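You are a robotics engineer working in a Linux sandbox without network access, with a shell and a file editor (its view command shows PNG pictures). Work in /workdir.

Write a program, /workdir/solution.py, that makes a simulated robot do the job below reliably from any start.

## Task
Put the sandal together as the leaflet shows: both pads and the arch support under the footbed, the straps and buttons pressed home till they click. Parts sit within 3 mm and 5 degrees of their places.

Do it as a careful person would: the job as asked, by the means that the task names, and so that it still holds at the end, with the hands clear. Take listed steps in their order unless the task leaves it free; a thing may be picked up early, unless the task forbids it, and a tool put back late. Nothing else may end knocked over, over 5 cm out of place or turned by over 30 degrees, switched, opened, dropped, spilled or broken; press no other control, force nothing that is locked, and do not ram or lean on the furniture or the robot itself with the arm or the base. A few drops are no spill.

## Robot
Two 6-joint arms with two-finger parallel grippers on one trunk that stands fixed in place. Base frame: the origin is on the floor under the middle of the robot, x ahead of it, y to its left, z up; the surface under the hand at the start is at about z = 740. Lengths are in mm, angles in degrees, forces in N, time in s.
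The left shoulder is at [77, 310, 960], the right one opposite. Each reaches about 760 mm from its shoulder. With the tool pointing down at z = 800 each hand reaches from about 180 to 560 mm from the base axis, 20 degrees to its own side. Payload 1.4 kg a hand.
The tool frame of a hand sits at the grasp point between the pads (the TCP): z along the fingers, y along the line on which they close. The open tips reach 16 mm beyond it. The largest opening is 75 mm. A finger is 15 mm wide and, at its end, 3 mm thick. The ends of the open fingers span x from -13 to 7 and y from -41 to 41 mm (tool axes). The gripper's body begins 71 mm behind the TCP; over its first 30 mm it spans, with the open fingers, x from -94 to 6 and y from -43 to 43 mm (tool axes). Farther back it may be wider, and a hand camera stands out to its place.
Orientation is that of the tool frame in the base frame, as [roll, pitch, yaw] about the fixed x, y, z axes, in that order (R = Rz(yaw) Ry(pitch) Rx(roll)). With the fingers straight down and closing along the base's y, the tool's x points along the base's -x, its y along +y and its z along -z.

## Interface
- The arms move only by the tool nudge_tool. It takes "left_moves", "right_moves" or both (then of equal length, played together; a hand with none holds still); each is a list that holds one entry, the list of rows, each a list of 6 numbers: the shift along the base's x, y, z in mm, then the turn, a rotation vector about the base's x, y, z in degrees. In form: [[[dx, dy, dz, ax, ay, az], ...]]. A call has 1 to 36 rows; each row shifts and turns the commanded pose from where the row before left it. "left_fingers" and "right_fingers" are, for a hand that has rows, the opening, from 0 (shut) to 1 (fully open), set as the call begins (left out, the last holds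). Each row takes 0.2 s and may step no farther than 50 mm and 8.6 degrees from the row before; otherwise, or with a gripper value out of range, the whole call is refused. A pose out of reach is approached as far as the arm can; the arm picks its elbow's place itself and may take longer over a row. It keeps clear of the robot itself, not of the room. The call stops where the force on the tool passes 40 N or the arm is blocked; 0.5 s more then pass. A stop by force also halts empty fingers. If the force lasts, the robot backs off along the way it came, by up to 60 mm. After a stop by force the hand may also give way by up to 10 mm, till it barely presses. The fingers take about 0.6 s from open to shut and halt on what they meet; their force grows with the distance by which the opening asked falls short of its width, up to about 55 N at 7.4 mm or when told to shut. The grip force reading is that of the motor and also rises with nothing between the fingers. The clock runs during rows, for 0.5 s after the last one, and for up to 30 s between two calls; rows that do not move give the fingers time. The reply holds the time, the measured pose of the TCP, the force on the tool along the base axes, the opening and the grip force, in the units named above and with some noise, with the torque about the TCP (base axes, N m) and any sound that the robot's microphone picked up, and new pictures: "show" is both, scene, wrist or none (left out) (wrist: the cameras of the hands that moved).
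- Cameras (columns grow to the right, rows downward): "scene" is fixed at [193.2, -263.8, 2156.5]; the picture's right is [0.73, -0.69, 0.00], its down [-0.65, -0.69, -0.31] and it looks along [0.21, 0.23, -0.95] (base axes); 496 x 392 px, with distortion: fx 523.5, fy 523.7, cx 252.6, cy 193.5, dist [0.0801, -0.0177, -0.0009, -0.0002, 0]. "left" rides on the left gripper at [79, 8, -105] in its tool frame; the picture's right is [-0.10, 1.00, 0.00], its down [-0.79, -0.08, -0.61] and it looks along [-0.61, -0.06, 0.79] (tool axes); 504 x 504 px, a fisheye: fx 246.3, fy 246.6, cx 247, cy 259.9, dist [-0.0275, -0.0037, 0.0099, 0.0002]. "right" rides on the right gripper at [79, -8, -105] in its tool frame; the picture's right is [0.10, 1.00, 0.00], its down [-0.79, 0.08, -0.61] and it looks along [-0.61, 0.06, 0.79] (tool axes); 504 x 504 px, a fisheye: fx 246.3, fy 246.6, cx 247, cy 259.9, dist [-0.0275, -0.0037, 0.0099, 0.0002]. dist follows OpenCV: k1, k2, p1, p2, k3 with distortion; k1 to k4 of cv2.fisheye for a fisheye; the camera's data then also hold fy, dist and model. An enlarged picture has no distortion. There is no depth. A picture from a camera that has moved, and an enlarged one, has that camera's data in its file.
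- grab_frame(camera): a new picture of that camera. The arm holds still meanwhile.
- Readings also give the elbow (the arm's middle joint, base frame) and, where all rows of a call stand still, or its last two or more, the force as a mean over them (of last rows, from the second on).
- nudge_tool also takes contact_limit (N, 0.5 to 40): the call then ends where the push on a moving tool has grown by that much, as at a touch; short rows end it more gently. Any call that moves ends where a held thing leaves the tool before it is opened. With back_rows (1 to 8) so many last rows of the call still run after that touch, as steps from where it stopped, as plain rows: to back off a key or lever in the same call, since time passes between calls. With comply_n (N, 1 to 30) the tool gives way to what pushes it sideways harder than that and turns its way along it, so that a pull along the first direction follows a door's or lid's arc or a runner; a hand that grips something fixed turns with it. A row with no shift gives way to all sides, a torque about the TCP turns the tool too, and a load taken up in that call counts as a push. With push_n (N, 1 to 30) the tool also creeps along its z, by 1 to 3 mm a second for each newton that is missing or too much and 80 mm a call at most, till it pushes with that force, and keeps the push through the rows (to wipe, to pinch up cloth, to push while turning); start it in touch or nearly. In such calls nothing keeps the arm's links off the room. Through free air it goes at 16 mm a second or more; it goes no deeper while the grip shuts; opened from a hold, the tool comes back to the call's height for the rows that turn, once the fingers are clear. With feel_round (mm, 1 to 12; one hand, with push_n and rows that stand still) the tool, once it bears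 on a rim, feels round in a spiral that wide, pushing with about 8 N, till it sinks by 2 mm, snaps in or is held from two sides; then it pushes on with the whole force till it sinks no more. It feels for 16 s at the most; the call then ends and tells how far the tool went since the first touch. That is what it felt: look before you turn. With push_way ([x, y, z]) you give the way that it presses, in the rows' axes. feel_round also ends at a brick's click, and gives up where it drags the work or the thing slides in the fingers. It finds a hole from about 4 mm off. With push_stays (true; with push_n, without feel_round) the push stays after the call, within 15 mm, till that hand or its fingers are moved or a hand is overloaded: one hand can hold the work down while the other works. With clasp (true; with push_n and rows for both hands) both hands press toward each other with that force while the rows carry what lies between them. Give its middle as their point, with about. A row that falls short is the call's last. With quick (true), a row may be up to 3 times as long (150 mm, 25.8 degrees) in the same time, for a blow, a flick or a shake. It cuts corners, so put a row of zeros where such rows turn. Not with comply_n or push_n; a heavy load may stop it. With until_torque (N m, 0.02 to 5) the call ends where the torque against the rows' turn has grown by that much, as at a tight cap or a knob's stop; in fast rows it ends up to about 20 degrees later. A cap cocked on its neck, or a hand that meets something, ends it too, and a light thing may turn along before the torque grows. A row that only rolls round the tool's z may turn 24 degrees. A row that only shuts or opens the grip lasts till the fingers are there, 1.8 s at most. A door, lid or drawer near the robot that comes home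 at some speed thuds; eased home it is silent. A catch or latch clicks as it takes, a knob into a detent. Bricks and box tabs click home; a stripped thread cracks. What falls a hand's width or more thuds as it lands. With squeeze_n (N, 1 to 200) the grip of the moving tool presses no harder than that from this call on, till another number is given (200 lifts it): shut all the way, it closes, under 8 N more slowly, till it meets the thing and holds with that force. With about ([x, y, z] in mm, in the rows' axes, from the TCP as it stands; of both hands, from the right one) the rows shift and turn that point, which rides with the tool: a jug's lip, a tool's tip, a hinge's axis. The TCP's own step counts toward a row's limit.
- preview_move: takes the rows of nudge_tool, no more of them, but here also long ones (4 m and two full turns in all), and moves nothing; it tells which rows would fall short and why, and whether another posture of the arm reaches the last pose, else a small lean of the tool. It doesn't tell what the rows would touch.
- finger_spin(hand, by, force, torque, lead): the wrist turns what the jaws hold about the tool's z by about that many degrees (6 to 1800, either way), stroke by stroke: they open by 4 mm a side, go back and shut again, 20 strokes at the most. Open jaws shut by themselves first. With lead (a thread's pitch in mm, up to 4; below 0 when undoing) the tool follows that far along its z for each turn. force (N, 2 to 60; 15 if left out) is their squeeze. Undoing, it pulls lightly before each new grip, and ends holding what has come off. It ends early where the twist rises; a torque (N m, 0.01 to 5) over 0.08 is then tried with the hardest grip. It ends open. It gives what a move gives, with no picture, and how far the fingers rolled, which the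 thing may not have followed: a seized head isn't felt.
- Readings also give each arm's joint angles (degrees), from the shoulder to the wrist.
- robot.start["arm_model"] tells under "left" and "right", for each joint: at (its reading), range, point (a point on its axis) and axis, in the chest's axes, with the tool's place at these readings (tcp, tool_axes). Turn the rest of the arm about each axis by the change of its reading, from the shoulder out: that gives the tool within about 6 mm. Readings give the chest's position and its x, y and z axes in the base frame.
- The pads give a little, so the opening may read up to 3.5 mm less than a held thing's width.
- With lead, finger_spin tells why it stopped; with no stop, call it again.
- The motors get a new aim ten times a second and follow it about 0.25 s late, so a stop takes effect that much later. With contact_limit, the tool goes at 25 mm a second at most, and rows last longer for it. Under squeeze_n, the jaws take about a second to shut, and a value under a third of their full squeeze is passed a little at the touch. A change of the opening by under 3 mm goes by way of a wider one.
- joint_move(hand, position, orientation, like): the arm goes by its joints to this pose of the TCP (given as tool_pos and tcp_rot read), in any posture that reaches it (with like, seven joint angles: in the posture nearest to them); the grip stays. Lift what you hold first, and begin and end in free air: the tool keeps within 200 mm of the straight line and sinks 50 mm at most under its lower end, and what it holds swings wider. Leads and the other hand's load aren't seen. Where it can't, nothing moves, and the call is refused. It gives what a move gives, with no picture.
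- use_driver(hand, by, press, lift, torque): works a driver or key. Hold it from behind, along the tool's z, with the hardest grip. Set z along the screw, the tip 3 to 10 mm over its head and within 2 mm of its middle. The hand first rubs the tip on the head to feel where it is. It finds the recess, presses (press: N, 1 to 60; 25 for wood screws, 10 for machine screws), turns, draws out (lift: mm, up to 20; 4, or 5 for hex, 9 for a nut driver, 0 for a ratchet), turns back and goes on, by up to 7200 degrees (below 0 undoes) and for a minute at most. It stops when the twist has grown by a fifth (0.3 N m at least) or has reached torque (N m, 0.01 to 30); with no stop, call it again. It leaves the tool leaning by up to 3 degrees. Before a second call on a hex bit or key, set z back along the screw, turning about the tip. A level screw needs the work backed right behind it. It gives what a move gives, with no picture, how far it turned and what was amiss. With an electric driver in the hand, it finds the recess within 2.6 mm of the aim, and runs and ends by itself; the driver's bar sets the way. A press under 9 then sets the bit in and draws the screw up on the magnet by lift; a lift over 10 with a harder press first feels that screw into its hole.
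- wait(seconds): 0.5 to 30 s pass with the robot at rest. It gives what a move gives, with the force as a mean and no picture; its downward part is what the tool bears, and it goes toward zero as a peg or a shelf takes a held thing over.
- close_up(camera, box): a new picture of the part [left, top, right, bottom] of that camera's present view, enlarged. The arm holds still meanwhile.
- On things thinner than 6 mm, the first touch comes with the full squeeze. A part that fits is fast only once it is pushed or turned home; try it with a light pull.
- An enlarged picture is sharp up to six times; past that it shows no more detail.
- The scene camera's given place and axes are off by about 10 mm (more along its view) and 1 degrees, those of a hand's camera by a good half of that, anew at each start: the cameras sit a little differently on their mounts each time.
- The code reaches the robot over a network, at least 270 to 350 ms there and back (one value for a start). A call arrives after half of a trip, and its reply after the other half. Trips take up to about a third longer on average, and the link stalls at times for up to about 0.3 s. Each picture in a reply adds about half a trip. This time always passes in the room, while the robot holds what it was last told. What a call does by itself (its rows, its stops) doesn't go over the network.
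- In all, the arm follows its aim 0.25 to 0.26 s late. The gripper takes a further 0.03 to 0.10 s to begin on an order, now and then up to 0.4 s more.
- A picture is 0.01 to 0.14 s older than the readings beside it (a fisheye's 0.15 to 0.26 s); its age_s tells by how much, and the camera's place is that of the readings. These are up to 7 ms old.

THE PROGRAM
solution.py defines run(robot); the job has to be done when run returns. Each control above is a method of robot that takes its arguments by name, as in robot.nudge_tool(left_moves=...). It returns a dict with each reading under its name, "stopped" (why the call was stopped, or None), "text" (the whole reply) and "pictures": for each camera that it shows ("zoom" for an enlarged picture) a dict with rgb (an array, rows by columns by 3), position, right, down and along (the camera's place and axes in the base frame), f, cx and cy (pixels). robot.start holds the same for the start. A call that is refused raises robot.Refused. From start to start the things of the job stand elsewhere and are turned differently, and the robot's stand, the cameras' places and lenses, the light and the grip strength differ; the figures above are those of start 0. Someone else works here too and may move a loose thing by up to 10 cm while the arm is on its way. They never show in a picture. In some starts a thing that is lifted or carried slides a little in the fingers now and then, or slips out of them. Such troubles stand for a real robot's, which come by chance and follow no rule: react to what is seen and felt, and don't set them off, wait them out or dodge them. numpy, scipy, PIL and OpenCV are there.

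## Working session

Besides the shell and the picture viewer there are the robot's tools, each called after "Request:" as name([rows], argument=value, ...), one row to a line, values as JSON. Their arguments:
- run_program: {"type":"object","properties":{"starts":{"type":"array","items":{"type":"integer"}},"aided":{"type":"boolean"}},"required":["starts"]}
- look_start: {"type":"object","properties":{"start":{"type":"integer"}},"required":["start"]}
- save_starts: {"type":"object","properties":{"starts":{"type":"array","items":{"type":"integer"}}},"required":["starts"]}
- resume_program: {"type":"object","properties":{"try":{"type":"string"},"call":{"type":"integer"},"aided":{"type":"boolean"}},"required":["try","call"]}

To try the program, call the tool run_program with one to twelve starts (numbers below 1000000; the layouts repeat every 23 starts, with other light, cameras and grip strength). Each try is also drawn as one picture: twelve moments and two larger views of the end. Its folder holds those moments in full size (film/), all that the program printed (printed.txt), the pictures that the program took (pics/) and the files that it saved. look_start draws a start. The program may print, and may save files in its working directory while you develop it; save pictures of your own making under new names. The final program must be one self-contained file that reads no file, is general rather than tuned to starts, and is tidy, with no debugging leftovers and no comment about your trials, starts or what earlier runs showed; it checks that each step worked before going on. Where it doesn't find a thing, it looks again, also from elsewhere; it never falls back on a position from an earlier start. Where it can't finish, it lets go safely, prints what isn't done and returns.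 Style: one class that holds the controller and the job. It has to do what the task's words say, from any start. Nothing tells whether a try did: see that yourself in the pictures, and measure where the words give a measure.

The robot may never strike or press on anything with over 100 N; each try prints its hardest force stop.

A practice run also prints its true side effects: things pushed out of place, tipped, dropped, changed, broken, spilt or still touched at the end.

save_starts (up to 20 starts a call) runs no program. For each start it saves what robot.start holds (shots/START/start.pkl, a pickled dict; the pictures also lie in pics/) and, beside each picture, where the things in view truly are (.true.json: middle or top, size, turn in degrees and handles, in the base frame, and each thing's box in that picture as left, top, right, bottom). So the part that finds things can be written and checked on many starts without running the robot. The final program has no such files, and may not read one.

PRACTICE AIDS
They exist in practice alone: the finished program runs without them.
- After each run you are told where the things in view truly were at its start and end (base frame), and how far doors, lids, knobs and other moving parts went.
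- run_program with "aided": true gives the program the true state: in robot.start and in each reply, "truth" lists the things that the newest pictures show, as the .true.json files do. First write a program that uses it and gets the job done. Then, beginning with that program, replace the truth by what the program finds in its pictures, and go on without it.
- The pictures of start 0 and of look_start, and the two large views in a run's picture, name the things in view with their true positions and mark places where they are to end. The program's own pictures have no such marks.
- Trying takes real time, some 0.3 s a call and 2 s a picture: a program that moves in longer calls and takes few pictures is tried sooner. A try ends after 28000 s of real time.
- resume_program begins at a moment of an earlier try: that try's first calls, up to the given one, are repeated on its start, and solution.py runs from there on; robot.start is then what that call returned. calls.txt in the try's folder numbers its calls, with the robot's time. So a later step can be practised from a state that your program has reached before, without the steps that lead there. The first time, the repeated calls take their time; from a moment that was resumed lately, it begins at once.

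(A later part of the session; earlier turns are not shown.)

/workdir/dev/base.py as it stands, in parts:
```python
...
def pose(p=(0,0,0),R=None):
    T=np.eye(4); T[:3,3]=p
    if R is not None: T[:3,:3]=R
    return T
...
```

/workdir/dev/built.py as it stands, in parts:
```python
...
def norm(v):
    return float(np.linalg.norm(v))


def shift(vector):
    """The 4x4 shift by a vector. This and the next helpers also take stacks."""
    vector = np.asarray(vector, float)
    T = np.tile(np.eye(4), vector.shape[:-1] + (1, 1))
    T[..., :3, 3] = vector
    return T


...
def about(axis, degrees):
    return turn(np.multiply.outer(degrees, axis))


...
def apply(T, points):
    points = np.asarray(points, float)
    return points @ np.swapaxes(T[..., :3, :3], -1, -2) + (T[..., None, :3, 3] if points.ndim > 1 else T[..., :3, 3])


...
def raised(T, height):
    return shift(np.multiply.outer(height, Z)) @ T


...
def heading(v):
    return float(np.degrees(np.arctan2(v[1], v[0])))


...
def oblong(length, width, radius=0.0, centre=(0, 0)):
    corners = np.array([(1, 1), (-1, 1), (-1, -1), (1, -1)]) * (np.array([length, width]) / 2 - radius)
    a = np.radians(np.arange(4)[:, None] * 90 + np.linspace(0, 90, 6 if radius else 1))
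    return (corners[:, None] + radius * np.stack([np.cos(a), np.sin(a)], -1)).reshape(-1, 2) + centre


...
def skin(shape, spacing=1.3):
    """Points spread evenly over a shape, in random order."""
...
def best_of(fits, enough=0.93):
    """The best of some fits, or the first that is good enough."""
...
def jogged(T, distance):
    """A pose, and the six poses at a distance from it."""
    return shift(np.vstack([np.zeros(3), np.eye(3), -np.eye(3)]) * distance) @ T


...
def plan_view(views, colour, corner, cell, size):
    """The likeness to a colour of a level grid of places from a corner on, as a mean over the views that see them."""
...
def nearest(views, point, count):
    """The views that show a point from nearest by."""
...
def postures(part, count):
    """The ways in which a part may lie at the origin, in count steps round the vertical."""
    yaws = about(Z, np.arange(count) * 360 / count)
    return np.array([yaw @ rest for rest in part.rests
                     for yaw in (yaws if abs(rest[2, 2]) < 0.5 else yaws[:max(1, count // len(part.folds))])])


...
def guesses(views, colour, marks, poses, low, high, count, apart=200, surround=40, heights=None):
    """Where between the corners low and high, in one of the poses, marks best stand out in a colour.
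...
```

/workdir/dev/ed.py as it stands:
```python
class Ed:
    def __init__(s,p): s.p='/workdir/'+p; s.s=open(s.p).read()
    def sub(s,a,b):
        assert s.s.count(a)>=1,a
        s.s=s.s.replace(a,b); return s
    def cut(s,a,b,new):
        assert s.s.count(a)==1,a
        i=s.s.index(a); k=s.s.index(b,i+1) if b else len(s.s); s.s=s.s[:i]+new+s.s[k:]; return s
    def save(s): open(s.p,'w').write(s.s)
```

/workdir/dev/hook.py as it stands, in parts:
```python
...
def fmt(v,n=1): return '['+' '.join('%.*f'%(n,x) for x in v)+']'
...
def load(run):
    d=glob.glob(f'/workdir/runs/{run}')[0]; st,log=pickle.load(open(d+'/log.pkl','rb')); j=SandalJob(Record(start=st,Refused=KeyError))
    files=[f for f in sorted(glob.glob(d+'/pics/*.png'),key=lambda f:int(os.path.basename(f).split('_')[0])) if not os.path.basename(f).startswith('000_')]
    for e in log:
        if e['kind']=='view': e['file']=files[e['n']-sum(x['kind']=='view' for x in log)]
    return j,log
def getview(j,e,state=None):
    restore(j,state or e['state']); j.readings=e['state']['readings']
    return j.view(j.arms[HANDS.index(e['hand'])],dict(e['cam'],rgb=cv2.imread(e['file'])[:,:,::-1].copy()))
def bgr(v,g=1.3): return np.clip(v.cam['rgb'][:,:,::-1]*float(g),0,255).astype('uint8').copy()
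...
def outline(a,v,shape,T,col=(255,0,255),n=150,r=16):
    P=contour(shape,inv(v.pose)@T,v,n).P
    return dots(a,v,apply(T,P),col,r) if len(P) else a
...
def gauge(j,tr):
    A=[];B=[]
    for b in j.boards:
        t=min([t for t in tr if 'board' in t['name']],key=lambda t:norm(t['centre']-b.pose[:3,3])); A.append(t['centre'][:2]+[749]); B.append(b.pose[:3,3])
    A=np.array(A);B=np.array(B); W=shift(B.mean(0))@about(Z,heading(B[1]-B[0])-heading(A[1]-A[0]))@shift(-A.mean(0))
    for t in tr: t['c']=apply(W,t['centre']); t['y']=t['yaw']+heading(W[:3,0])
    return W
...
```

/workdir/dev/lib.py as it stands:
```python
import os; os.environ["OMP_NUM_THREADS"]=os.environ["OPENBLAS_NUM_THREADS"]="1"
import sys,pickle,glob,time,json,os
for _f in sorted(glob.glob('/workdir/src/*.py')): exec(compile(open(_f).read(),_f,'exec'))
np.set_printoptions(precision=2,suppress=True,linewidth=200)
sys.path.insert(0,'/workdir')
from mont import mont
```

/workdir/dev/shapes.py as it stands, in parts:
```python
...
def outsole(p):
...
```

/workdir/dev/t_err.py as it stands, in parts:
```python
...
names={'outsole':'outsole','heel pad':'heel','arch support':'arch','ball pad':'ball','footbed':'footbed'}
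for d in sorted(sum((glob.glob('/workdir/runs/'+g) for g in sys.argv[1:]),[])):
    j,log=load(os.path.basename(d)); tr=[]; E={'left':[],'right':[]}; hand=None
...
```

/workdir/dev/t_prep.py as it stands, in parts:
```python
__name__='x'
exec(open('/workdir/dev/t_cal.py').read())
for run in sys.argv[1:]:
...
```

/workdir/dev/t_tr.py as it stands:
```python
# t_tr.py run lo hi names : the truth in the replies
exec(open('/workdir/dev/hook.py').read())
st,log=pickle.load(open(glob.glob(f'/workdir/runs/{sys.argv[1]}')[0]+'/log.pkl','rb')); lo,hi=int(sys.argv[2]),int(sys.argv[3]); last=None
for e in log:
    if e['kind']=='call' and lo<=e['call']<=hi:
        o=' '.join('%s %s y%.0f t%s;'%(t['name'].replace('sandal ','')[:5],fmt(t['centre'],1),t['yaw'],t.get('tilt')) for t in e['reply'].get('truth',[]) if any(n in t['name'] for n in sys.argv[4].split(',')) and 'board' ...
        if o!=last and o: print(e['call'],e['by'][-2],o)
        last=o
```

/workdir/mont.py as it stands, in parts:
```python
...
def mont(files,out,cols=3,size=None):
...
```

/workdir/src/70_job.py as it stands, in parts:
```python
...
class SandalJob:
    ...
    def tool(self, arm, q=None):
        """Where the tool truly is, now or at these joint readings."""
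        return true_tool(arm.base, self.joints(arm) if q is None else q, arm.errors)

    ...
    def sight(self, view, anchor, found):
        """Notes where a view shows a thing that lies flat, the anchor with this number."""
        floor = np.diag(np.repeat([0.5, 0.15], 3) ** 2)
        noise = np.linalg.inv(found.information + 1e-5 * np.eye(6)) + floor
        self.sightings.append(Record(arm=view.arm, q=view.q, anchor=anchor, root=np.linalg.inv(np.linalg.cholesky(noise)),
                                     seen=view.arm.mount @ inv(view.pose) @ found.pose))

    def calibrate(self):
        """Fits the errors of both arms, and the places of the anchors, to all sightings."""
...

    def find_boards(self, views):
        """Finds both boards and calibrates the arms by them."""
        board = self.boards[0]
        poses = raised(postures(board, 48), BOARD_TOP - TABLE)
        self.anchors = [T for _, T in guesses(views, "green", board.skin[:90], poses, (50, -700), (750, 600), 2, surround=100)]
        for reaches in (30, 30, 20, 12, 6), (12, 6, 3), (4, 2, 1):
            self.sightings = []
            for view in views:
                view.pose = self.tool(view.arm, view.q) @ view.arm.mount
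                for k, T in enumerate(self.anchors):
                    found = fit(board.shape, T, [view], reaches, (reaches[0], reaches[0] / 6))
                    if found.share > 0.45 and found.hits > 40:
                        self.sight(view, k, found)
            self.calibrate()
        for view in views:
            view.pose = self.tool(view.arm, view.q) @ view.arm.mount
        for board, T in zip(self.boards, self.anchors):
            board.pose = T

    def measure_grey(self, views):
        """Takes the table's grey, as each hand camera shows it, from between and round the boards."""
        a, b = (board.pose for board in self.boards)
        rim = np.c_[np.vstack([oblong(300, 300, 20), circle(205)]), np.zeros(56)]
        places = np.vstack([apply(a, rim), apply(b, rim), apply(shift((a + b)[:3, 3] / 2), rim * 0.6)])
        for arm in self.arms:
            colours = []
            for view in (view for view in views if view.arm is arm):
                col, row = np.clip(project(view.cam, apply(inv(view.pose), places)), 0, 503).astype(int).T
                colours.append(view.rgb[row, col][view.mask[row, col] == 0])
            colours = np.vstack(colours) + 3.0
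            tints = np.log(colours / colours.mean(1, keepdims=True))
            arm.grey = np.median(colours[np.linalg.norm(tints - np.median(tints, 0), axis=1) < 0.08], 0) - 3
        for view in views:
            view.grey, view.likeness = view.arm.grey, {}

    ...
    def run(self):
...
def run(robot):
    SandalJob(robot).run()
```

```bash
cd /workdir; cat > dev/t_cal.py <<'EOF'
exec(open('/workdir/dev/hook.py').read())
def surveyviews(run):
    j,log=load(run); s=[x for x in log if x['kind']=='survey'][0]
    vs=[x for x in log if x['kind']=='view' and x['call']<=s['call'] and x['by'][-1]=='picture']
    st=copy.deepcopy(s['state'])
    for a in st['arms']: a['errors']=USUAL_ERRORS.copy()
    return j,log,s,[getview(j,x,st) for x in vs]
if __name__=='__main__':
    j,log,s,views=surveyviews(sys.argv[1]); j.find_boards(views); ims=[]
    for v in views:
        a=bgr(v,1.2); o=''
        for k,b in enumerate(j.boards):
            f=fit(b.shape,b.pose,[v],(4,2,1),(4,.7)); outline(a,v,b.shape,b.pose,r=20); o+=' | %d share %.2f hits %3d %s'%(k,f.share,f.hits,fmt(gap(f.pose,b.pose)))
        print(v.arm.hand[0],o); ims.append(a)
    print([(x.arm.hand[0],x.anchor) for x in j.sightings]); 
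    for a in j.arms: print(fmt((a.errors-USUAL_ERRORS)/ERROR_SPREAD))
    mont(ims,'/workdir/pics/a.png',4,380)
EOF
python dev/t_cal.py 033_start317
```

```text
l  | 0 share 0.68 hits 125 [0.5 1.4 1.0 -0.9 0.3 -0.1] | 1 share 0.67 hits 129 [-0.4 -0.2 0.5 -0.1 0.1 0.1]
l  | 0 share 0.00 hits   0 [0.0 0.0 0.0 0.0 0.0 0.0] | 1 share 0.69 hits 161 [0.6 -0.2 -0.1 0.0 -0.1 0.1]
l  | 0 share 0.00 hits   0 [0.0 0.0 0.0 0.0 0.0 0.0] | 1 share 0.72 hits 122 [-0.1 -0.0 -0.5 -0.0 0.1 0.0]
l  | 0 share 0.80 hits  68 [-1.1 0.9 0.9 -0.7 0.1 -0.2] | 1 share 0.67 hits 159 [0.6 0.5 -0.7 -0.1 0.0 -0.1]
l  | 0 share 0.68 hits  58 [0.8 1.0 -0.4 -0.3 -0.0 0.1] | 1 share 0.48 hits  70 [-1.1 -1.0 0.2 -0.1 0.2 -0.2]
l  | 0 share 0.11 hits   2 [-1.5 -1.8 0.2 0.0 -0.0 -0.0] | 1 share 0.60 hits 129 [-0.8 -0.4 2.6 0.4 0.3 -0.1]
l  | 0 share 0.86 hits 118 [-2.0 -0.0 2.0 -0.5 0.1 -0.1] | 1 share 0.69 hits 139 [-0.8 -0.8 2.7 0.2 0.1 -0.0]
l  | 0 share 0.72 hits  78 [0.3 1.3 -0.7 -0.1 0.0 0.1] | 1 share 0.91 hits  83 [-0.1 -0.0 -0.9 -0.0 -0.1 -0.0]
r  | 0 share 0.82 hits 153 [-0.3 0.3 0.0 -0.2 0.1 0.1] | 1 share 0.60 hits 112 [-0.1 -0.1 -0.9 -0.2 0.1 0.0]
r  | 0 share 0.83 hits 200 [1.4 -0.3 -0.7 0.0 -0.1 -0.2] | 1 share 0.00 hits   0 [0.0 0.0 0.0 0.0 0.0 0.0]
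r  | 0 share 0.82 hits 135 [-0.2 0.0 -0.6 -0.1 0.0 0.1] | 1 share 0.00 hits   0 [0.0 0.0 0.0 0.0 0.0 0.0]
r  | 0 share 0.82 hits 186 [0.3 -1.0 1.2 0.2 0.2 -0.1] | 1 share 0.72 hits  98 [2.7 0.8 1.2 0.1 0.1 0.1]
r  | 0 share 0.89 hits 122 [-1.0 -0.3 0.5 -0.0 0.2 -0.2] | 1 share 0.45 hits  38 [-0.1 1.0 1.2 -0.1 0.1 -0.0]
r  | 0 share 0.83 hits 156 [-0.3 -0.1 -0.4 -0.1 0.2 -0.0] | 1 share 0.00 hits   0 [0.0 0.0 0.0 0.0 0.0 0.0]
r  | 0 share 0.86 hits 186 [0.5 -0.4 -0.4 -0.0 -0.2 0.3] | 1 share 0.70 hits 127 [-1.2 1.1 -0.4 -0.3 0.1 0.0]
r  | 0 share 0.85 hits  88 [0.6 0.3 -1.3 0.1 -0.0 0.0] | 1 share 0.51 hits  63 [1.1 0.5 0.7 -0.1 0.0 0.1]
[('l', 0), ('l', 1), ('l', 1), ('l', 1), ('l', 0), ('l', 1), ('l', 0), ('l', 1), ('l', 1), ('l', 0), ('l', 1), ('l', 0), ('l', 1), ('r', 0), ('r', 1), ('r', 0), ('r', 0), ('r', 0), ('r', 1), ('r', 0), ('r', 0), ('r', 0), ('r', 1), ('r', 0), ('r', 1)]
[1.3 0.1 0.4 0.6 1.3 1.3 -0.0 -0.3 1.2 -0.6 -0.4 0.0 1.2 -1.0 -0.6 0.4 -0.7 0.3 -0.1 0.3 0.2]
[0.5 -0.2 0.5 -1.9 -0.3 0.0 0.0 0.2 -0.3 -0.8 0.6 -0.2 -1.2 1.0 -0.5 -1.2 -0.5 0.1 -1.2 -0.3 0.2]
```

View /workdir/pics/a.png

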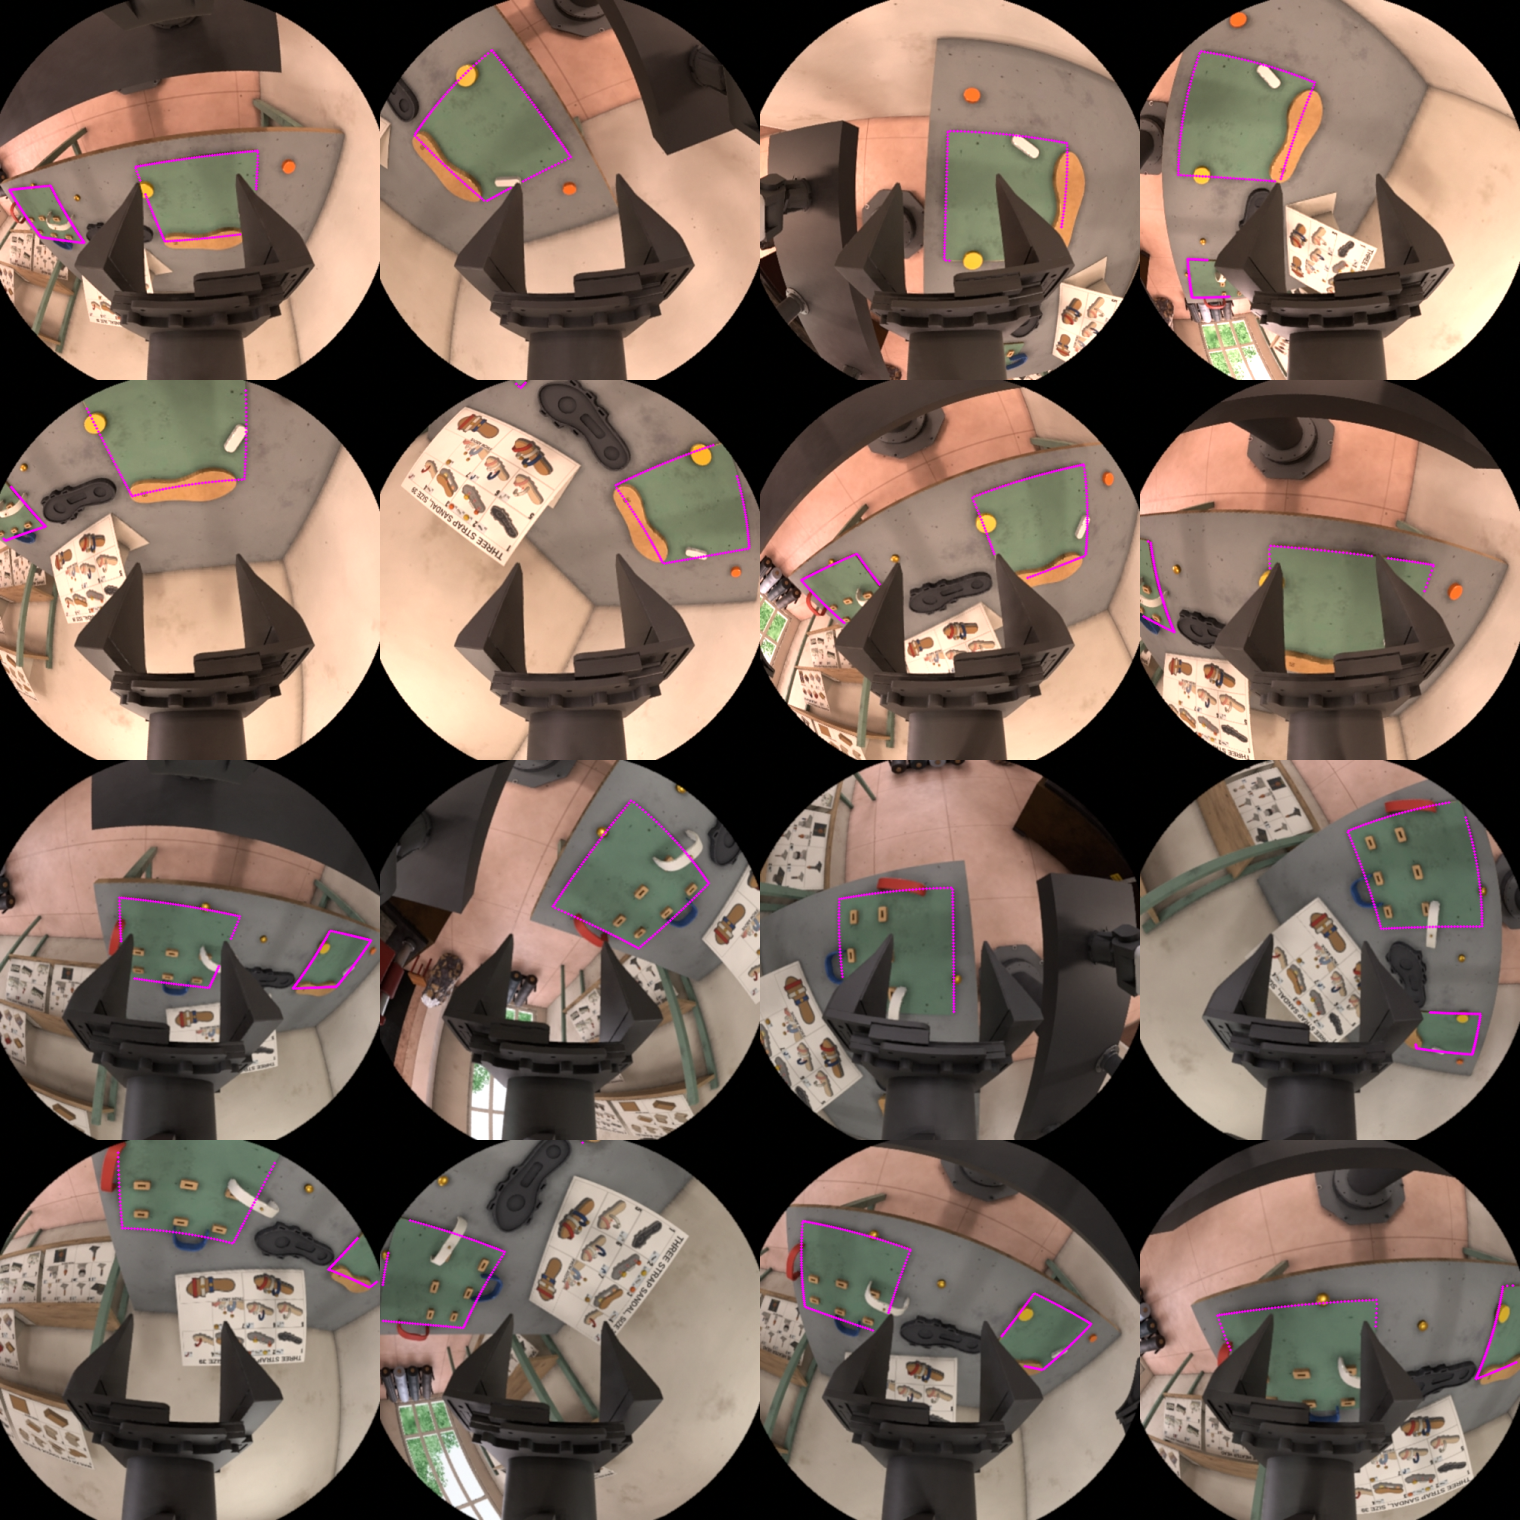

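```bash
cd /workdir; cat > /tmp/t.py <<'EOF'
src=open('/workdir/dev/t_cal.py').read().split("if __name__")[0]; exec(src)
j,log,s,views=surveyviews(sys.argv[1])
print('online'); 
for a in s['state']['arms']: print(fmt((a['errors']-USUAL_ERRORS)/ERROR_SPREAD))
print([fmt(p['pose'][:3,3])+' %.1f'%heading(p['pose'][:3,0]) for p in s['state']['parts'][-3:-1]])
for v in views:
    v.arm.errors=s['state']['arms'][HANDS.index(v.arm.hand)]['errors']; v.pose=j.tool(v.arm,v.q)@v.arm.mount
T=s['state']['parts'][0]['pose']
for v in views:
    f=best_of((fit(j.outsole.shape,S,[v],(10,7,5,3,2,1),(10,10,.3,.3,.3,5),200) for S in jogged(T,10)[[0,1,2,4,5]]),0.9)
    if f.hits>25: print(v.arm.hand[0],'%.2f'%f.share,fmt(f.pose[:3,3]),'%.1f'%heading(f.pose[:3,0]))
j.find_boards(views); print([fmt(b.pose[:3,3])+' %.1f'%heading(b.pose[:3,0]) for b in j.boards])
for v in views:
    f=best_of((fit(j.outsole.shape,S,[v],(10,7,5,3,2,1),(10,10,.3,.3,.3,5),200) for S in jogged(T,10)[[0,1,2,4,5]]),0.9)
    if f.hits>25: print(v.arm.hand[0],'%.2f'%f.share,fmt(f.pose[:3,3]),'%.1f'%heading(f.pose[:3,0]))
EOF
python /tmp/t.py 033_start317; python dev/t_tr.py 033_start317 0 60 outsole
```

```text
online
[1.5 0.8 0.9 0.3 1.0 1.4 0.0 -0.7 0.1 -1.7 -0.1 0.0 2.0 -0.4 0.3 -0.3 -0.5 0.4 0.0 0.2 0.3]
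[1.9 -0.2 0.4 -1.8 -0.3 0.0 -0.0 0.1 -0.5 -0.8 0.5 -0.1 -2.0 0.4 -0.5 -1.2 -0.3 0.5 -1.2 -0.3 0.3]
['[478.8 -294.1 749.0] -3.3', '[460.5 300.9 749.0] 92.5']
l 0.72 [578.5 7.3 741.7] -91.9
l 0.72 [589.1 7.5 741.7] -89.0
l 0.70 [588.7 8.9 741.7] -88.0
l 0.82 [590.3 6.8 741.7] -88.2
l 0.76 [588.3 3.9 741.7] -88.7
l 0.63 [580.6 7.5 741.7] -89.3
r 0.58 [570.0 11.1 741.7] -87.1
r 0.67 [575.8 13.6 741.7] -88.4
r 0.66 [573.9 13.1 741.7] -87.2
r 0.79 [571.9 14.0 741.7] -87.1
r 0.82 [572.9 15.0 741.7] -87.1
r 0.62 [568.8 14.3 741.7] -86.6
r 0.64 [571.7 13.2 741.7] -87.4
['[482.9 -300.5 749.0] 85.6', '[477.7 295.5 749.0] 2.0']
l 0.61 [583.8 0.7 741.7] -88.9
l 0.82 [580.9 1.3 741.7] -89.4
l 0.70 [582.7 0.7 741.7] -88.2
l 0.78 [581.7 -0.1 741.7] -88.0
l 0.80 [580.3 1.3 741.7] -88.4
l 0.76 [581.1 -0.3 741.7] -88.4
l 0.75 [581.9 -0.2 741.7] -88.7
r 0.60 [580.7 2.5 741.7] -88.4
r 0.69 [586.4 5.1 741.7] -89.4
r 0.66 [584.2 4.9 741.7] -88.2
r 0.79 [582.5 5.7 741.7] -88.3
r 0.80 [583.4 6.3 741.7] -88.3
r 0.64 [579.6 5.9 741.7] -87.8
r 0.67 [582.6 5.2 741.7] -88.6
1 drive outso [585.0 0.0 749.0] y-89 t0;
53 pull outso [577.0 1.0 749.0] y-89 t0;
54 pull outso [550.0 7.0 749.0] y-88 t0;
55 drive outso [548.0 8.0 749.0] y-87 t0;
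56 drive outso [529.0 13.0 749.0] y-86 t0;
57 drive outso [528.0 12.0 749.0] y-85 t0;
```

```bash
cd /workdir; cat > dev/t_calb.py <<'EOF'
# benchmark of the calibration: board geometry against the truth, and how far the hands disagree on the outsole
exec(open('/workdir/dev/t_cal.py').read().split("if __name__")[0])
import time
def one(run):
    j,log,s,views=surveyviews(run)
    for v in views: v.grey=np.full(3,110,np.float32); v.likeness={}
    t=time.process_time(); j.find_boards(views); t=time.process_time()-t
    tr=[x for x in j.robot.start.get('truth',[])]
    for e in log:
        if e['kind']=='call' and e['call']<=s['call']: tr+=[x for x in e['reply'].get('truth',[]) if x['name'] not in [y['name'] for y in tr]]
    W=gauge(j,tr); B=[t_ for t_ in tr if 'board' in t_['name']]
    d=norm((j.boards[0].pose-j.boards[1].pose)[:2,3])-norm(np.subtract(B[0]['centre'],B[1]['centre'])[:2])
    yaws=[(heading(b.pose[:3,0])-min(B,key=lambda x:norm(x['c']-b.pose[:3,3]))['y']+45)%90-45 for b in j.boards]
    o=[x for x in tr if 'outsole' in x['name']][0]; T=shift([*o['c'][:2],740])@about(Z,o['y']); P={'left':[],'right':[]}
    for v in views:
        f=best_of((fit(j.outsole.shape,S,[v],(10,7,5,3,2,1),(10,10,.3,.3,.3,5),200) for S in jogged(T,10)[[0,1,2,4,5]]),0.6)
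        if f.hits>25 and f.share>.5: P[v.arm.hand].append((f.pose-T)[:2,3])
    m=[np.median(P[h],0) if P[h] else np.full(2,np.nan) for h in HANDS]
    return '%s t%.0f n%d dist %.1f yaws %s L%s R%s diff %.1f'%(run[-3:],t,len(j.sightings),d,fmt(yaws),fmt(m[0],0),fmt(m[1],0),norm(m[0]-m[1]))
from multiprocessing import Pool
runs=[os.path.basename(d) for g in sys.argv[1:] for d in sorted(glob.glob('/workdir/runs/'+g))]
with Pool(2) as p: print('\n'.join(p.map(one,runs)))
EOF
export OMP_NUM_THREADS=1; python dev/t_calb.py '028_*' '029_*' '031_*' '033_*' > o1.txt; 
python - <<'EOF'
import sys; sys.path.insert(0,'dev')
from ed import Ed
e=Ed('src/70_job.py')
e.sub('''        for reaches in (30, 30, 20, 12, 6), (12, 6, 3), (4, 2, 1):
''','''        for reaches, jog in ((30, 30, 20, 12, 6, 3), 30), ((12, 6, 3, 2), 20), ((12, 6, 3, 2), 20), ((4, 2, 1), 0):
''')
e.sub('''                    found = fit(board.shape, T, [view], reaches, (reaches[0], reaches[0] / 6))
''','''                    starts = T @ shift(np.unique(jog * np.array([X, Y, -X, -Y, 0 * X]), axis=0))
                    found = max((fit(board.shape, start, [view], reaches, (reaches[0], reaches[0] / 6)) for start in starts), key=lambda found: found.hits)
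''')
e.save()
EOF
python dev/t_calb.py '028_*' '029_*' '031_*' '033_*' > o2.txt; paste -d'|' o1.txt <(cut -c5- o2.txt)
```

```text
230 t2 n25 dist -3.7 yaws [0.2 0.6] L[3 0] R[1 0] diff 1.7|t10 n25 dist -3.6 yaws [0.2 0.6] L[3 0] R[1 0] diff 1.8
231 t2 n24 dist -4.9 yaws [0.3 0.3] L[1 -3] R[1 -1] diff 2.1|t9 n24 dist -4.5 yaws [0.3 0.3] L[1 -2] R[1 -1] diff 1.4
232 t2 n25 dist -3.9 yaws [0.2 -0.3] L[3 -3] R[1 1] diff 4.0|t10 n25 dist -3.8 yaws [0.2 -0.3] L[3 -2] R[1 1] diff 3.8
234 t2 n22 dist -6.1 yaws [-0.1 -0.0] L[3 -3] R[1 2] diff 5.9|t9 n21 dist -6.1 yaws [-0.1 -0.0] L[3 -3] R[1 2] diff 5.7
239 t2 n25 dist -3.5 yaws [0.2 0.1] L[3 -1] R[1 1] diff 2.4|t10 n25 dist -3.5 yaws [0.2 0.1] L[3 -1] R[1 1] diff 2.4
240 t2 n15 dist -10.4 yaws [0.9 28.4] L[1 -7] R[1 -3] diff 4.4|t8 n15 dist -10.4 yaws [0.9 28.4] L[1 -7] R[1 -3] diff 4.4
242 t2 n26 dist -10.2 yaws [-0.2 -0.6] L[-0 -5] R[-0 3] diff 7.3|t9 n26 dist -10.2 yaws [-0.2 -0.6] L[-0 -5] R[-0 3] diff 7.2
250 t2 n23 dist -3.0 yaws [0.6 -0.1] L[1 -0] R[1 -1] diff 0.8|t9 n22 dist -2.9 yaws [0.6 -0.1] L[1 -0] R[1 -1] diff 0.7
253 t2 n25 dist -5.1 yaws [0.1 0.5] L[1 -1] R[1 0] diff 1.4|t9 n25 dist -5.1 yaws [0.1 0.5] L[1 -1] R[1 0] diff 1.4
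254 t2 n25 dist -4.2 yaws [0.3 0.3] L[1 -4] R[0 -1] diff 2.9|t9 n25 dist -4.1 yaws [0.3 0.3] L[1 -4] R[0 -1] diff 2.9
255 t2 n25 dist -3.7 yaws [0.1 -0.3] L[2 -1] R[1 1] diff 2.9|t9 n25 dist -3.5 yaws [0.2 -0.3] L[3 -1] R[1 1] diff 2.9
257 t3 n21 dist -5.7 yaws [-0.1 0.2] L[3 -0] R[1 2] diff 2.6|t10 n21 dist -5.8 yaws [-0.1 0.2] L[3 -0] R[1 2] diff 2.8
259 t2 n23 dist -4.6 yaws [-0.2 0.2] L[2 -1] R[1 1] diff 2.5|t9 n23 dist -4.6 yaws [-0.2 0.2] L[2 -1] R[1 1] diff 2.5
263 t2 n20 dist -3.0 yaws [-5.7 -6.2] L[nan nan] R[nan nan] diff nan|t8 n20 dist -3.5 yaws [-5.6 -6.0] L[-26 11] R[nan nan] diff nan
271 t2 n25 dist -5.4 yaws [0.7 0.2] L[1 -0] R[1 1] diff 0.8|t10 n25 dist -5.3 yaws [0.7 0.2] L[1 -0] R[1 1] diff 0.8
273 t2 n22 dist -10.2 yaws [0.6 0.0] L[2 -4] R[-0 3] diff 7.1|t9 n22 dist -10.2 yaws [0.6 0.0] L[2 -4] R[-0 3] diff 7.0
303 t2 n22 dist -5.0 yaws [-0.1 -0.0] L[1 -1] R[0 2] diff 2.7|t9 n21 dist -5.0 yaws [-0.1 0.0] L[1 -1] R[0 2] diff 2.6
306 t2 n24 dist -5.4 yaws [0.0 0.1] L[2 -3] R[0 2] diff 4.8|t9 n24 dist -5.5 yaws [0.0 0.1] L[2 -3] R[0 2] diff 4.9
308 t2 n25 dist -3.2 yaws [0.3 0.1] L[3 -1] R[2 1] diff 2.0|t9 n25 dist -3.0 yaws [0.3 0.1] L[3 -1] R[2 1] diff 1.9
309 t3 n14 dist -64.4 yaws [-10.2 32.2] L[nan nan] R[nan nan] diff nan|t8 n14 dist -65.1 yaws [-10.3 32.2] L[nan nan] R[nan nan] diff nan
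310 t2 n24 dist -2.0 yaws [0.6 0.2] L[2 -1] R[1 0] diff 1.6|t9 n25 dist -3.0 yaws [0.6 0.2] L[2 -1] R[1 1] diff 2.0
311 t2 n24 dist -4.6 yaws [-0.2 0.7] L[1 -1] R[-1 1] diff 2.9|t8 n24 dist -4.6 yaws [-0.2 0.7] L[2 -1] R[-1 1] diff 2.9
312 t2 n22 dist -6.3 yaws [-0.1 -0.3] L[2 -2] R[1 1] diff 3.9|t9 n22 dist -7.2 yaws [-0.1 -0.3] L[2 -3] R[1 2] diff 4.8
313 t3 n24 dist -4.0 yaws [-0.2 -0.1] L[2 -1] R[1 1] diff 2.8|t9 n24 dist -4.1 yaws [-0.3 -0.1] L[2 -1] R[1 1] diff 2.7
314 t3 n24 dist -7.7 yaws [-0.4 0.2] L[-0 -4] R[-0 2] diff 6.0|t8 n24 dist -7.8 yaws [-0.3 0.2] L[-0 -4] R[-0 2] diff 6.1
315 t3 n25 dist -5.4 yaws [0.1 -0.4] L[3 -5] R[-0 1] diff 6.1|t9 n25 dist -5.4 yaws [0.1 -0.4] L[3 -5] R[-0 1] diff 6.2
316 t3 n25 dist -7.4 yaws [-0.0 -0.1] L[2 -4] R[1 2] diff 5.9|t9 n25 dist -7.3 yaws [-0.0 -0.1] L[2 -4] R[1 2] diff 5.8
317 t3 n17 dist -7.4 yaws [0.1 0.2] L[nan nan] R[1 1] diff nan|t9 n25 dist -9.8 yaws [0.1 0.4] L[0 -5] R[1 2] diff 7.0
318 t2 n25 dist -6.7 yaws [-0.3 0.3] L[2 -6] R[0 -0] diff 6.3|t9 n25 dist -6.8 yaws [-0.3 0.3] L[2 -6] R[0 -0] diff 6.3
319 t2 n22 dist -4.5 yaws [0.6 -0.0] L[2 -1] R[0 0] diff 1.8|t8 n22 dist -4.5 yaws [0.6 -0.0] L[2 -1] R[0 0] diff 1.9
320 t3 n22 dist -2.6 yaws [-0.6 0.0] L[1 -2] R[0 -1] diff 1.5|t8 n22 dist -3.4 yaws [-0.6 0.0] L[2 -4] R[0 -0] diff 4.3
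321 t2 n18 dist 1.6 yaws [-4.8 -3.6] L[nan nan] R[20 -8] diff nan|t8 n23 dist -3.6 yaws [-0.1 0.1] L[2 -0] R[0 1] diff 2.0
```

```bash
cd /workdir; cat > /tmp/t.py <<'EOF'
exec(open('/workdir/dev/t_cal.py').read().split("if __name__")[0])
ims=[]
for run in sys.argv[1:]:
    j,log,s,views=surveyviews(run)
    for v in views: v.grey=np.full(3,110,np.float32); v.likeness={}
    board=j.boards[0]; poses=raised(postures(board,48),BOARD_TOP-TABLE)
    G=guesses(views,"green",board.skin[:90],poses,(50,-700),(750,600),2,surround=100)
    print(run,[('%.2f'%sc,fmt(T[:2,3],0),'%.0f'%heading(T[:3,0])) for sc,T in G],'online',[fmt(p['pose'][:2,3],0)+' %.0f'%(heading(p['pose'][:3,0])%90) for p in s['state']['parts'][-3:-1]],[fmt(a['grey'],0) for a in s['state']['arms']])
    P=plan_view(views,'green',[0,-800,749],3,(280,500)); a=cv2.cvtColor(np.uint8(np.clip(P,0,1)*255),cv2.COLOR_GRAY2BGR)
    for col,Ts in ((255,0,255),[T for _,T in G]),((0,255,0),[p['pose'] for p in s['state']['parts'][-3:-1]]):
        for T in Ts: cv2.polylines(a,[np.int32((apply(T,np.c_[oblong(277,277),np.zeros(len(oblong(277,277)))])[:,:2]-[0,-800])[:,::-1]/3)],True,col,1)
    ims.append(a)
cv2.imwrite('/workdir/pics/a.png',np.vstack([np.hstack(ims[k:k+2]) for k in range(0,len(ims),2)]))
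EOF
python /tmp/t.py 028_start240 029_start263 031_start309 033_start317 033_start321 033_start320
```

```text
028_start240 [('0.27', '[560 50]', '38'), ('0.16', '[100 -420]', '75')] online ['[529 3] 42', '[149 -472] 47'] ['[105 108 114]', '[101 103 107]']
029_start263 [('0.26', '[560 50]', '38'), ('0.15', '[190 -470]', '53')] online ['[530 4] 42', '[220 -440] 0'] ['[90 88 86]', '[84 80 77]']
031_start309 [('0.28', '[560 50]', '38'), ('0.16', '[220 -450]', '0')] online ['[529 3] 42', '[240 -420] 0'] ['[98 109 115]', '[104 104 103]']
033_start317 [('0.25', '[460 -310]', '0'), ('0.11', '[430 290]', '0')] online ['[479 -294] 87', '[461 301] 3'] ['[127 108 97]', '[92 89 86]']
033_start321 [('0.30', '[430 300]', '68'), ('0.26', '[440 -350]', '0')] online ['[452 260] 81', '[422 -364] 90'] ['[102 103 109]', '[93 95 101]']
033_start320 [('0.35', '[350 190]', '82'), ('0.34', '[380 -430]', '0')] online ['[371 193] 86', '[349 -425] 1'] ['[124 122 121]', '[126 124 124]']
```

View /workdir/pics/a.png

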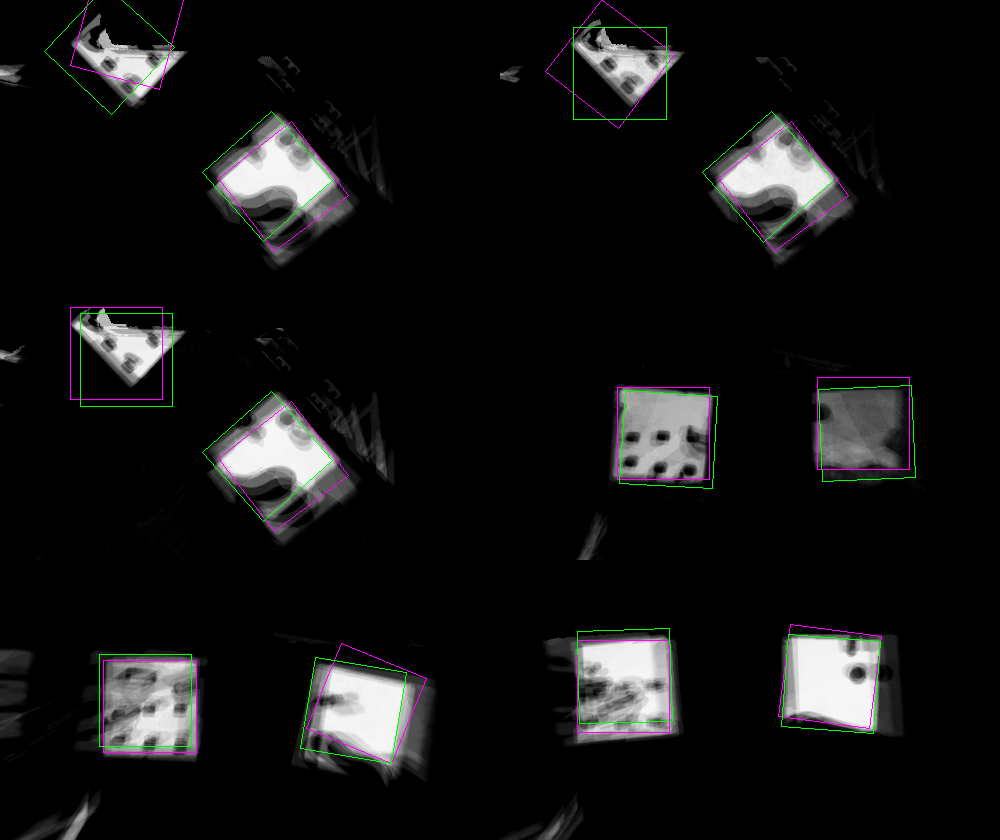

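```bash
cd /workdir; python - <<'EOF'
import sys; sys.path.insert(0,'dev')
from ed import Ed
e=Ed('src/70_job.py')
e.cut('    def find_boards(self, views):','    def measure_grey(self, views):','''    def update_poses(self, views):
        for view in views:
            view.pose = self.tool(view.arm, view.q) @ view.arm.mount

    def find_boards(self, views):
        """Finds both boards, by their colour and then by their edges, and calibrates the arms by them."""
        def best_fit(poses, views, reaches, count):
            fits = (fit(board.shape, T, [view], reaches, (reaches[0], reaches[0] / 6), count) for T in poses for view in views)
            return max(fits, key=lambda found: found.hits)

        board, self.anchors, aside = self.boards[0], [], np.array([0 * X, X, Y, -X, -Y])
        self.update_poses(views)
        poses = raised(postures(board, 48), BOARD_TOP - TABLE)
        for _, T in guesses(views, "green", board.skin[:90], poses, (50, -700), (750, 600), 2, surround=100):
            starts = np.concatenate([shift(step) @ T @ about(Z, np.arange(0, 90, 15.0)) for step in 45 * aside])
            T = best_fit(starts, nearest(views, T[:3, 3], 5), (30, 30, 20, 12, 6, 3), 120).pose
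            self.anchors.append(shift([*T[:2, 3], BOARD_TOP]) @ about(Z, heading(T[:3, 0])))
        for reaches, steps in ((30, 30, 20, 12, 6), aside[:1]), ((12, 6, 3, 2), 20 * aside), ((4, 2, 1), aside[:1]):
            self.sightings = []
            for view in views:
                for k, T in enumerate(self.anchors):
                    found = best_fit(T @ shift(steps), [view], reaches, 240)
                    if found.share > 0.45 and found.hits > 40:
                        self.sight(view, k, found)
            self.calibrate()
            self.update_poses(views)
        for board, T in zip(self.boards, self.anchors):
            board.pose = T

''')
e.save()
EOF
grep -n "def cut" -A6 dev/ed.py; grep -c "def measure_grey" src/70_job.py
export OMP_NUM_THREADS=1; python dev/t_calb.py '028_*' '029_*' '031_*' '033_*' > o2.txt; cat o2.txt
```

```text
6:    def cut(s,a,b,new):
7-        assert s.s.count(a)==1,a
8-        i=s.s.index(a); k=s.s.index(b,i+1) if b else len(s.s); s.s=s.s[:i]+new+s.s[k:]; return s
9-    def save(s): open(s.p,'w').write(s.s)
1
230 t9 n25 dist -3.6 yaws [0.2 0.6] L[3 0] R[1 0] diff 1.7
231 t9 n24 dist -5.0 yaws [0.3 0.3] L[1 -3] R[1 -1] diff 2.5
232 t9 n25 dist -3.8 yaws [0.2 -0.3] L[3 -3] R[1 1] diff 3.9
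234 t9 n21 dist -6.1 yaws [-0.1 -0.1] L[3 -3] R[1 2] diff 5.8
239 t10 n25 dist -3.4 yaws [0.2 0.1] L[3 -1] R[1 1] diff 2.3
240 t8 n21 dist -5.2 yaws [0.3 -0.1] L[0 -4] R[1 0] diff 4.0
242 t9 n25 dist -10.3 yaws [-0.2 -0.6] L[0 -5] R[-0 3] diff 7.4
250 t9 n23 dist -2.9 yaws [0.6 -0.1] L[1 -0] R[1 -1] diff 0.8
253 t9 n25 dist -5.1 yaws [0.1 0.5] L[1 -1] R[1 0] diff 1.4
254 t9 n25 dist -4.2 yaws [0.3 0.3] L[1 -4] R[0 -1] diff 3.0
255 t9 n25 dist -3.7 yaws [0.1 -0.3] L[3 -2] R[1 1] diff 3.1
257 t9 n21 dist -5.6 yaws [-0.1 0.2] L[2 -0] R[1 2] diff 2.4
259 t9 n23 dist -4.6 yaws [-0.2 0.2] L[2 -1] R[1 1] diff 2.5
263 t9 n20 dist -3.2 yaws [-5.6 -6.2] L[-24 9] R[nan nan] diff nan
271 t10 n25 dist -5.8 yaws [0.8 0.2] L[2 -0] R[1 1] diff 1.3
273 t9 n22 dist -10.2 yaws [0.6 0.0] L[2 -4] R[-0 3] diff 7.1
303 t9 n22 dist -4.9 yaws [-0.1 -0.0] L[1 -1] R[0 2] diff 2.7
306 t9 n25 dist -4.8 yaws [0.0 0.2] L[2 -2] R[-0 2] diff 4.3
308 t9 n25 dist -3.0 yaws [0.3 0.1] L[3 -1] R[2 1] diff 2.1
309 t9 n18 dist -3.5 yaws [-5.8 -6.3] L[-27 9] R[nan nan] diff nan
310 t9 n25 dist -3.1 yaws [0.6 0.2] L[2 -1] R[1 1] diff 1.9
311 t9 n24 dist -4.6 yaws [-0.2 0.7] L[2 -1] R[-1 1] diff 2.9
312 t9 n22 dist -5.8 yaws [-0.1 -0.3] L[2 -2] R[1 1] diff 3.2
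313 t9 n24 dist -4.0 yaws [-0.3 -0.1] L[2 -1] R[1 1] diff 2.7
314 t9 n24 dist -7.7 yaws [-0.3 0.2] L[-0 -4] R[-0 2] diff 5.9
315 t9 n25 dist -5.4 yaws [0.1 -0.4] L[3 -4] R[-0 1] diff 6.1
316 t9 n25 dist -7.2 yaws [-0.0 -0.1] L[2 -4] R[1 2] diff 5.9
317 t9 n25 dist -9.7 yaws [0.1 0.4] L[0 -5] R[1 2] diff 7.0
318 t9 n24 dist -7.1 yaws [-0.2 0.4] L[2 -6] R[0 -0] diff 6.5
319 t9 n22 dist -4.5 yaws [0.6 -0.0] L[2 -1] R[0 0] diff 1.9
320 t9 n21 dist -2.9 yaws [-0.5 0.1] L[2 -2] R[0 -1] diff 2.9
321 t9 n24 dist -3.5 yaws [-0.1 0.0] L[2 -0] R[0 1] diff 1.8
```

```bash
cd /workdir; python dev/t_cal.py 031_start309 | cut -c1-150; python - <<'EOF'
import cv2
a=cv2.imread('/workdir/pics/a.png'); cv2.imwrite('/workdir/pics/a.png',a[760:])
EOF
python dev/t_tr.py 031_start309 0 3 outsole; grep -h -A8 '"strap board"' shots/10/pics/*.true.json | tr -d ' \n' | cut -c1-300
```

```text
l  | 0 share 0.75 hits 118 [-1.5 -0.9 0.4 -0.1 0.2 0.0] | 1 share 0.00 hits   0 [0.0 0.0 0.0 0.0 0.0 0.0]
l  | 0 share 0.98 hits  76 [0.8 0.2 0.7 -0.0 0.0 0.1] | 1 share 0.00 hits   0 [0.0 0.0 0.0 0.0 0.0 0.0]
l  | 0 share 0.65 hits  13 [-1.2 -1.2 -0.1 -0.0 0.0 -0.1] | 1 share 0.85 hits  17 [0.5 0.5 -1.0 -0.1 0.0 -0.0]
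l  | 0 share 0.82 hits 125 [1.3 -0.3 -1.3 0.0 0.0 0.2] | 1 share 0.43 hits  23 [3.0 0.8 -1.8 -0.3 0.0 -0.1]
l  | 0 share 0.80 hits 148 [-0.0 -0.5 -0.1 -0.3 0.2 0.2] | 1 share 0.00 hits   0 [0.0 0.0 0.0 0.0 0.0 0.0]
l  | 0 share 0.78 hits 105 [-0.1 0.7 -0.5 -0.0 0.1 -0.2] | 1 share 0.00 hits   0 [0.0 0.0 0.0 0.0 0.0 0.0]
l  | 0 share 0.78 hits 160 [0.6 0.1 0.4 0.1 0.2 -0.2] | 1 share 0.48 hits  40 [-1.1 0.1 -0.5 0.1 0.1 0.0]
l  | 0 share 0.69 hits 115 [-0.8 2.2 0.4 -0.6 -0.2 0.1] | 1 share 0.00 hits   0 [0.0 0.0 0.0 0.0 0.0 0.0]
r  | 0 share 0.79 hits 107 [-1.2 0.2 -0.3 0.1 0.1 0.1] | 1 share 0.44 hits  64 [1.0 0.3 -0.2 0.0 -0.0 0.1]
r  | 0 share 0.91 hits  42 [1.0 -1.2 0.7 -0.0 -0.0 0.0] | 1 share 0.46 hits  66 [0.7 -0.3 -0.3 -0.0 -0.0 -0.2]
r  | 0 share 0.40 hits   8 [-0.3 -0.1 -0.4 0.0 0.0 -0.0] | 1 share 0.34 hits  55 [1.9 -1.2 1.3 -0.1 0.1 0.0]
r  | 0 share 0.86 hits 115 [1.6 -2.0 0.7 0.1 0.3 -0.3] | 1 share 0.08 hits   2 [-0.6 -0.7 0.2 0.0 -0.0 -0.0]
r  | 0 share 0.85 hits 159 [-1.1 -1.2 1.2 0.3 0.5 -0.0] | 1 share 0.00 hits   0 [0.0 0.0 0.0 0.0 0.0 0.0]
r  | 0 share 0.77 hits  87 [-1.6 0.7 1.5 -0.0 0.1 0.3] | 1 share 0.05 hits   1 [1.0 -0.9 0.8 -0.0 -0.1 -0.1]
r  | 0 share 0.78 hits 153 [0.4 0.3 -0.2 -0.0 0.1 -0.1] | 1 share 0.68 hits  66 [0.5 -0.0 0.2 0.1 0.0 0.2]
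r  | 0 share 0.67 hits 102 [-0.1 0.1 -0.4 0.3 0.2 -0.0] | 1 share 0.46 hits  61 [-0.1 -0.6 -0.2 0.0 0.0 0.0]
[('l', 0), ('l', 0), ('l', 0), ('l', 0), ('l', 0), ('l', 0), ('l', 1), ('l', 0), ('r', 0), ('r', 0), ('r', 1), ('r', 0), ('r', 0), ('r', 0), ('r', 0),
[-0.7 -0.3 0.1 -0.4 0.5 -0.6 -0.0 -1.1 0.5 -0.4 0.5 -0.2 -0.6 -0.6 -0.8 0.3 1.1 -0.2 0.4 -0.3 0.1]
[-0.3 -0.2 0.9 1.6 1.1 -0.7 -0.0 -0.4 0.7 0.2 1.0 -0.2 0.6 0.6 -1.0 -1.1 -0.9 -0.1 -1.6 0.1 0.2]
1 drive outso [386.0 -260.0 749.0] y-42 t0;
{"time_s":0.0,"things":[{"name":"sandaloutsole","centre":[386.0,-260.0,749.0],"size":[263.0,117.0,19.0],"yaw":-42.0,"tilt":0,"foot_top_z":[740.0,759.0],"box":[69,177,137,292]},{"name":"heelpad","centre":[433.0,-66.0,756.0],"size":[34.0,34.0,14.0],"yaw":-162.0,"tilt":0,"foot_top_z":[749.0,763.0],"box
```

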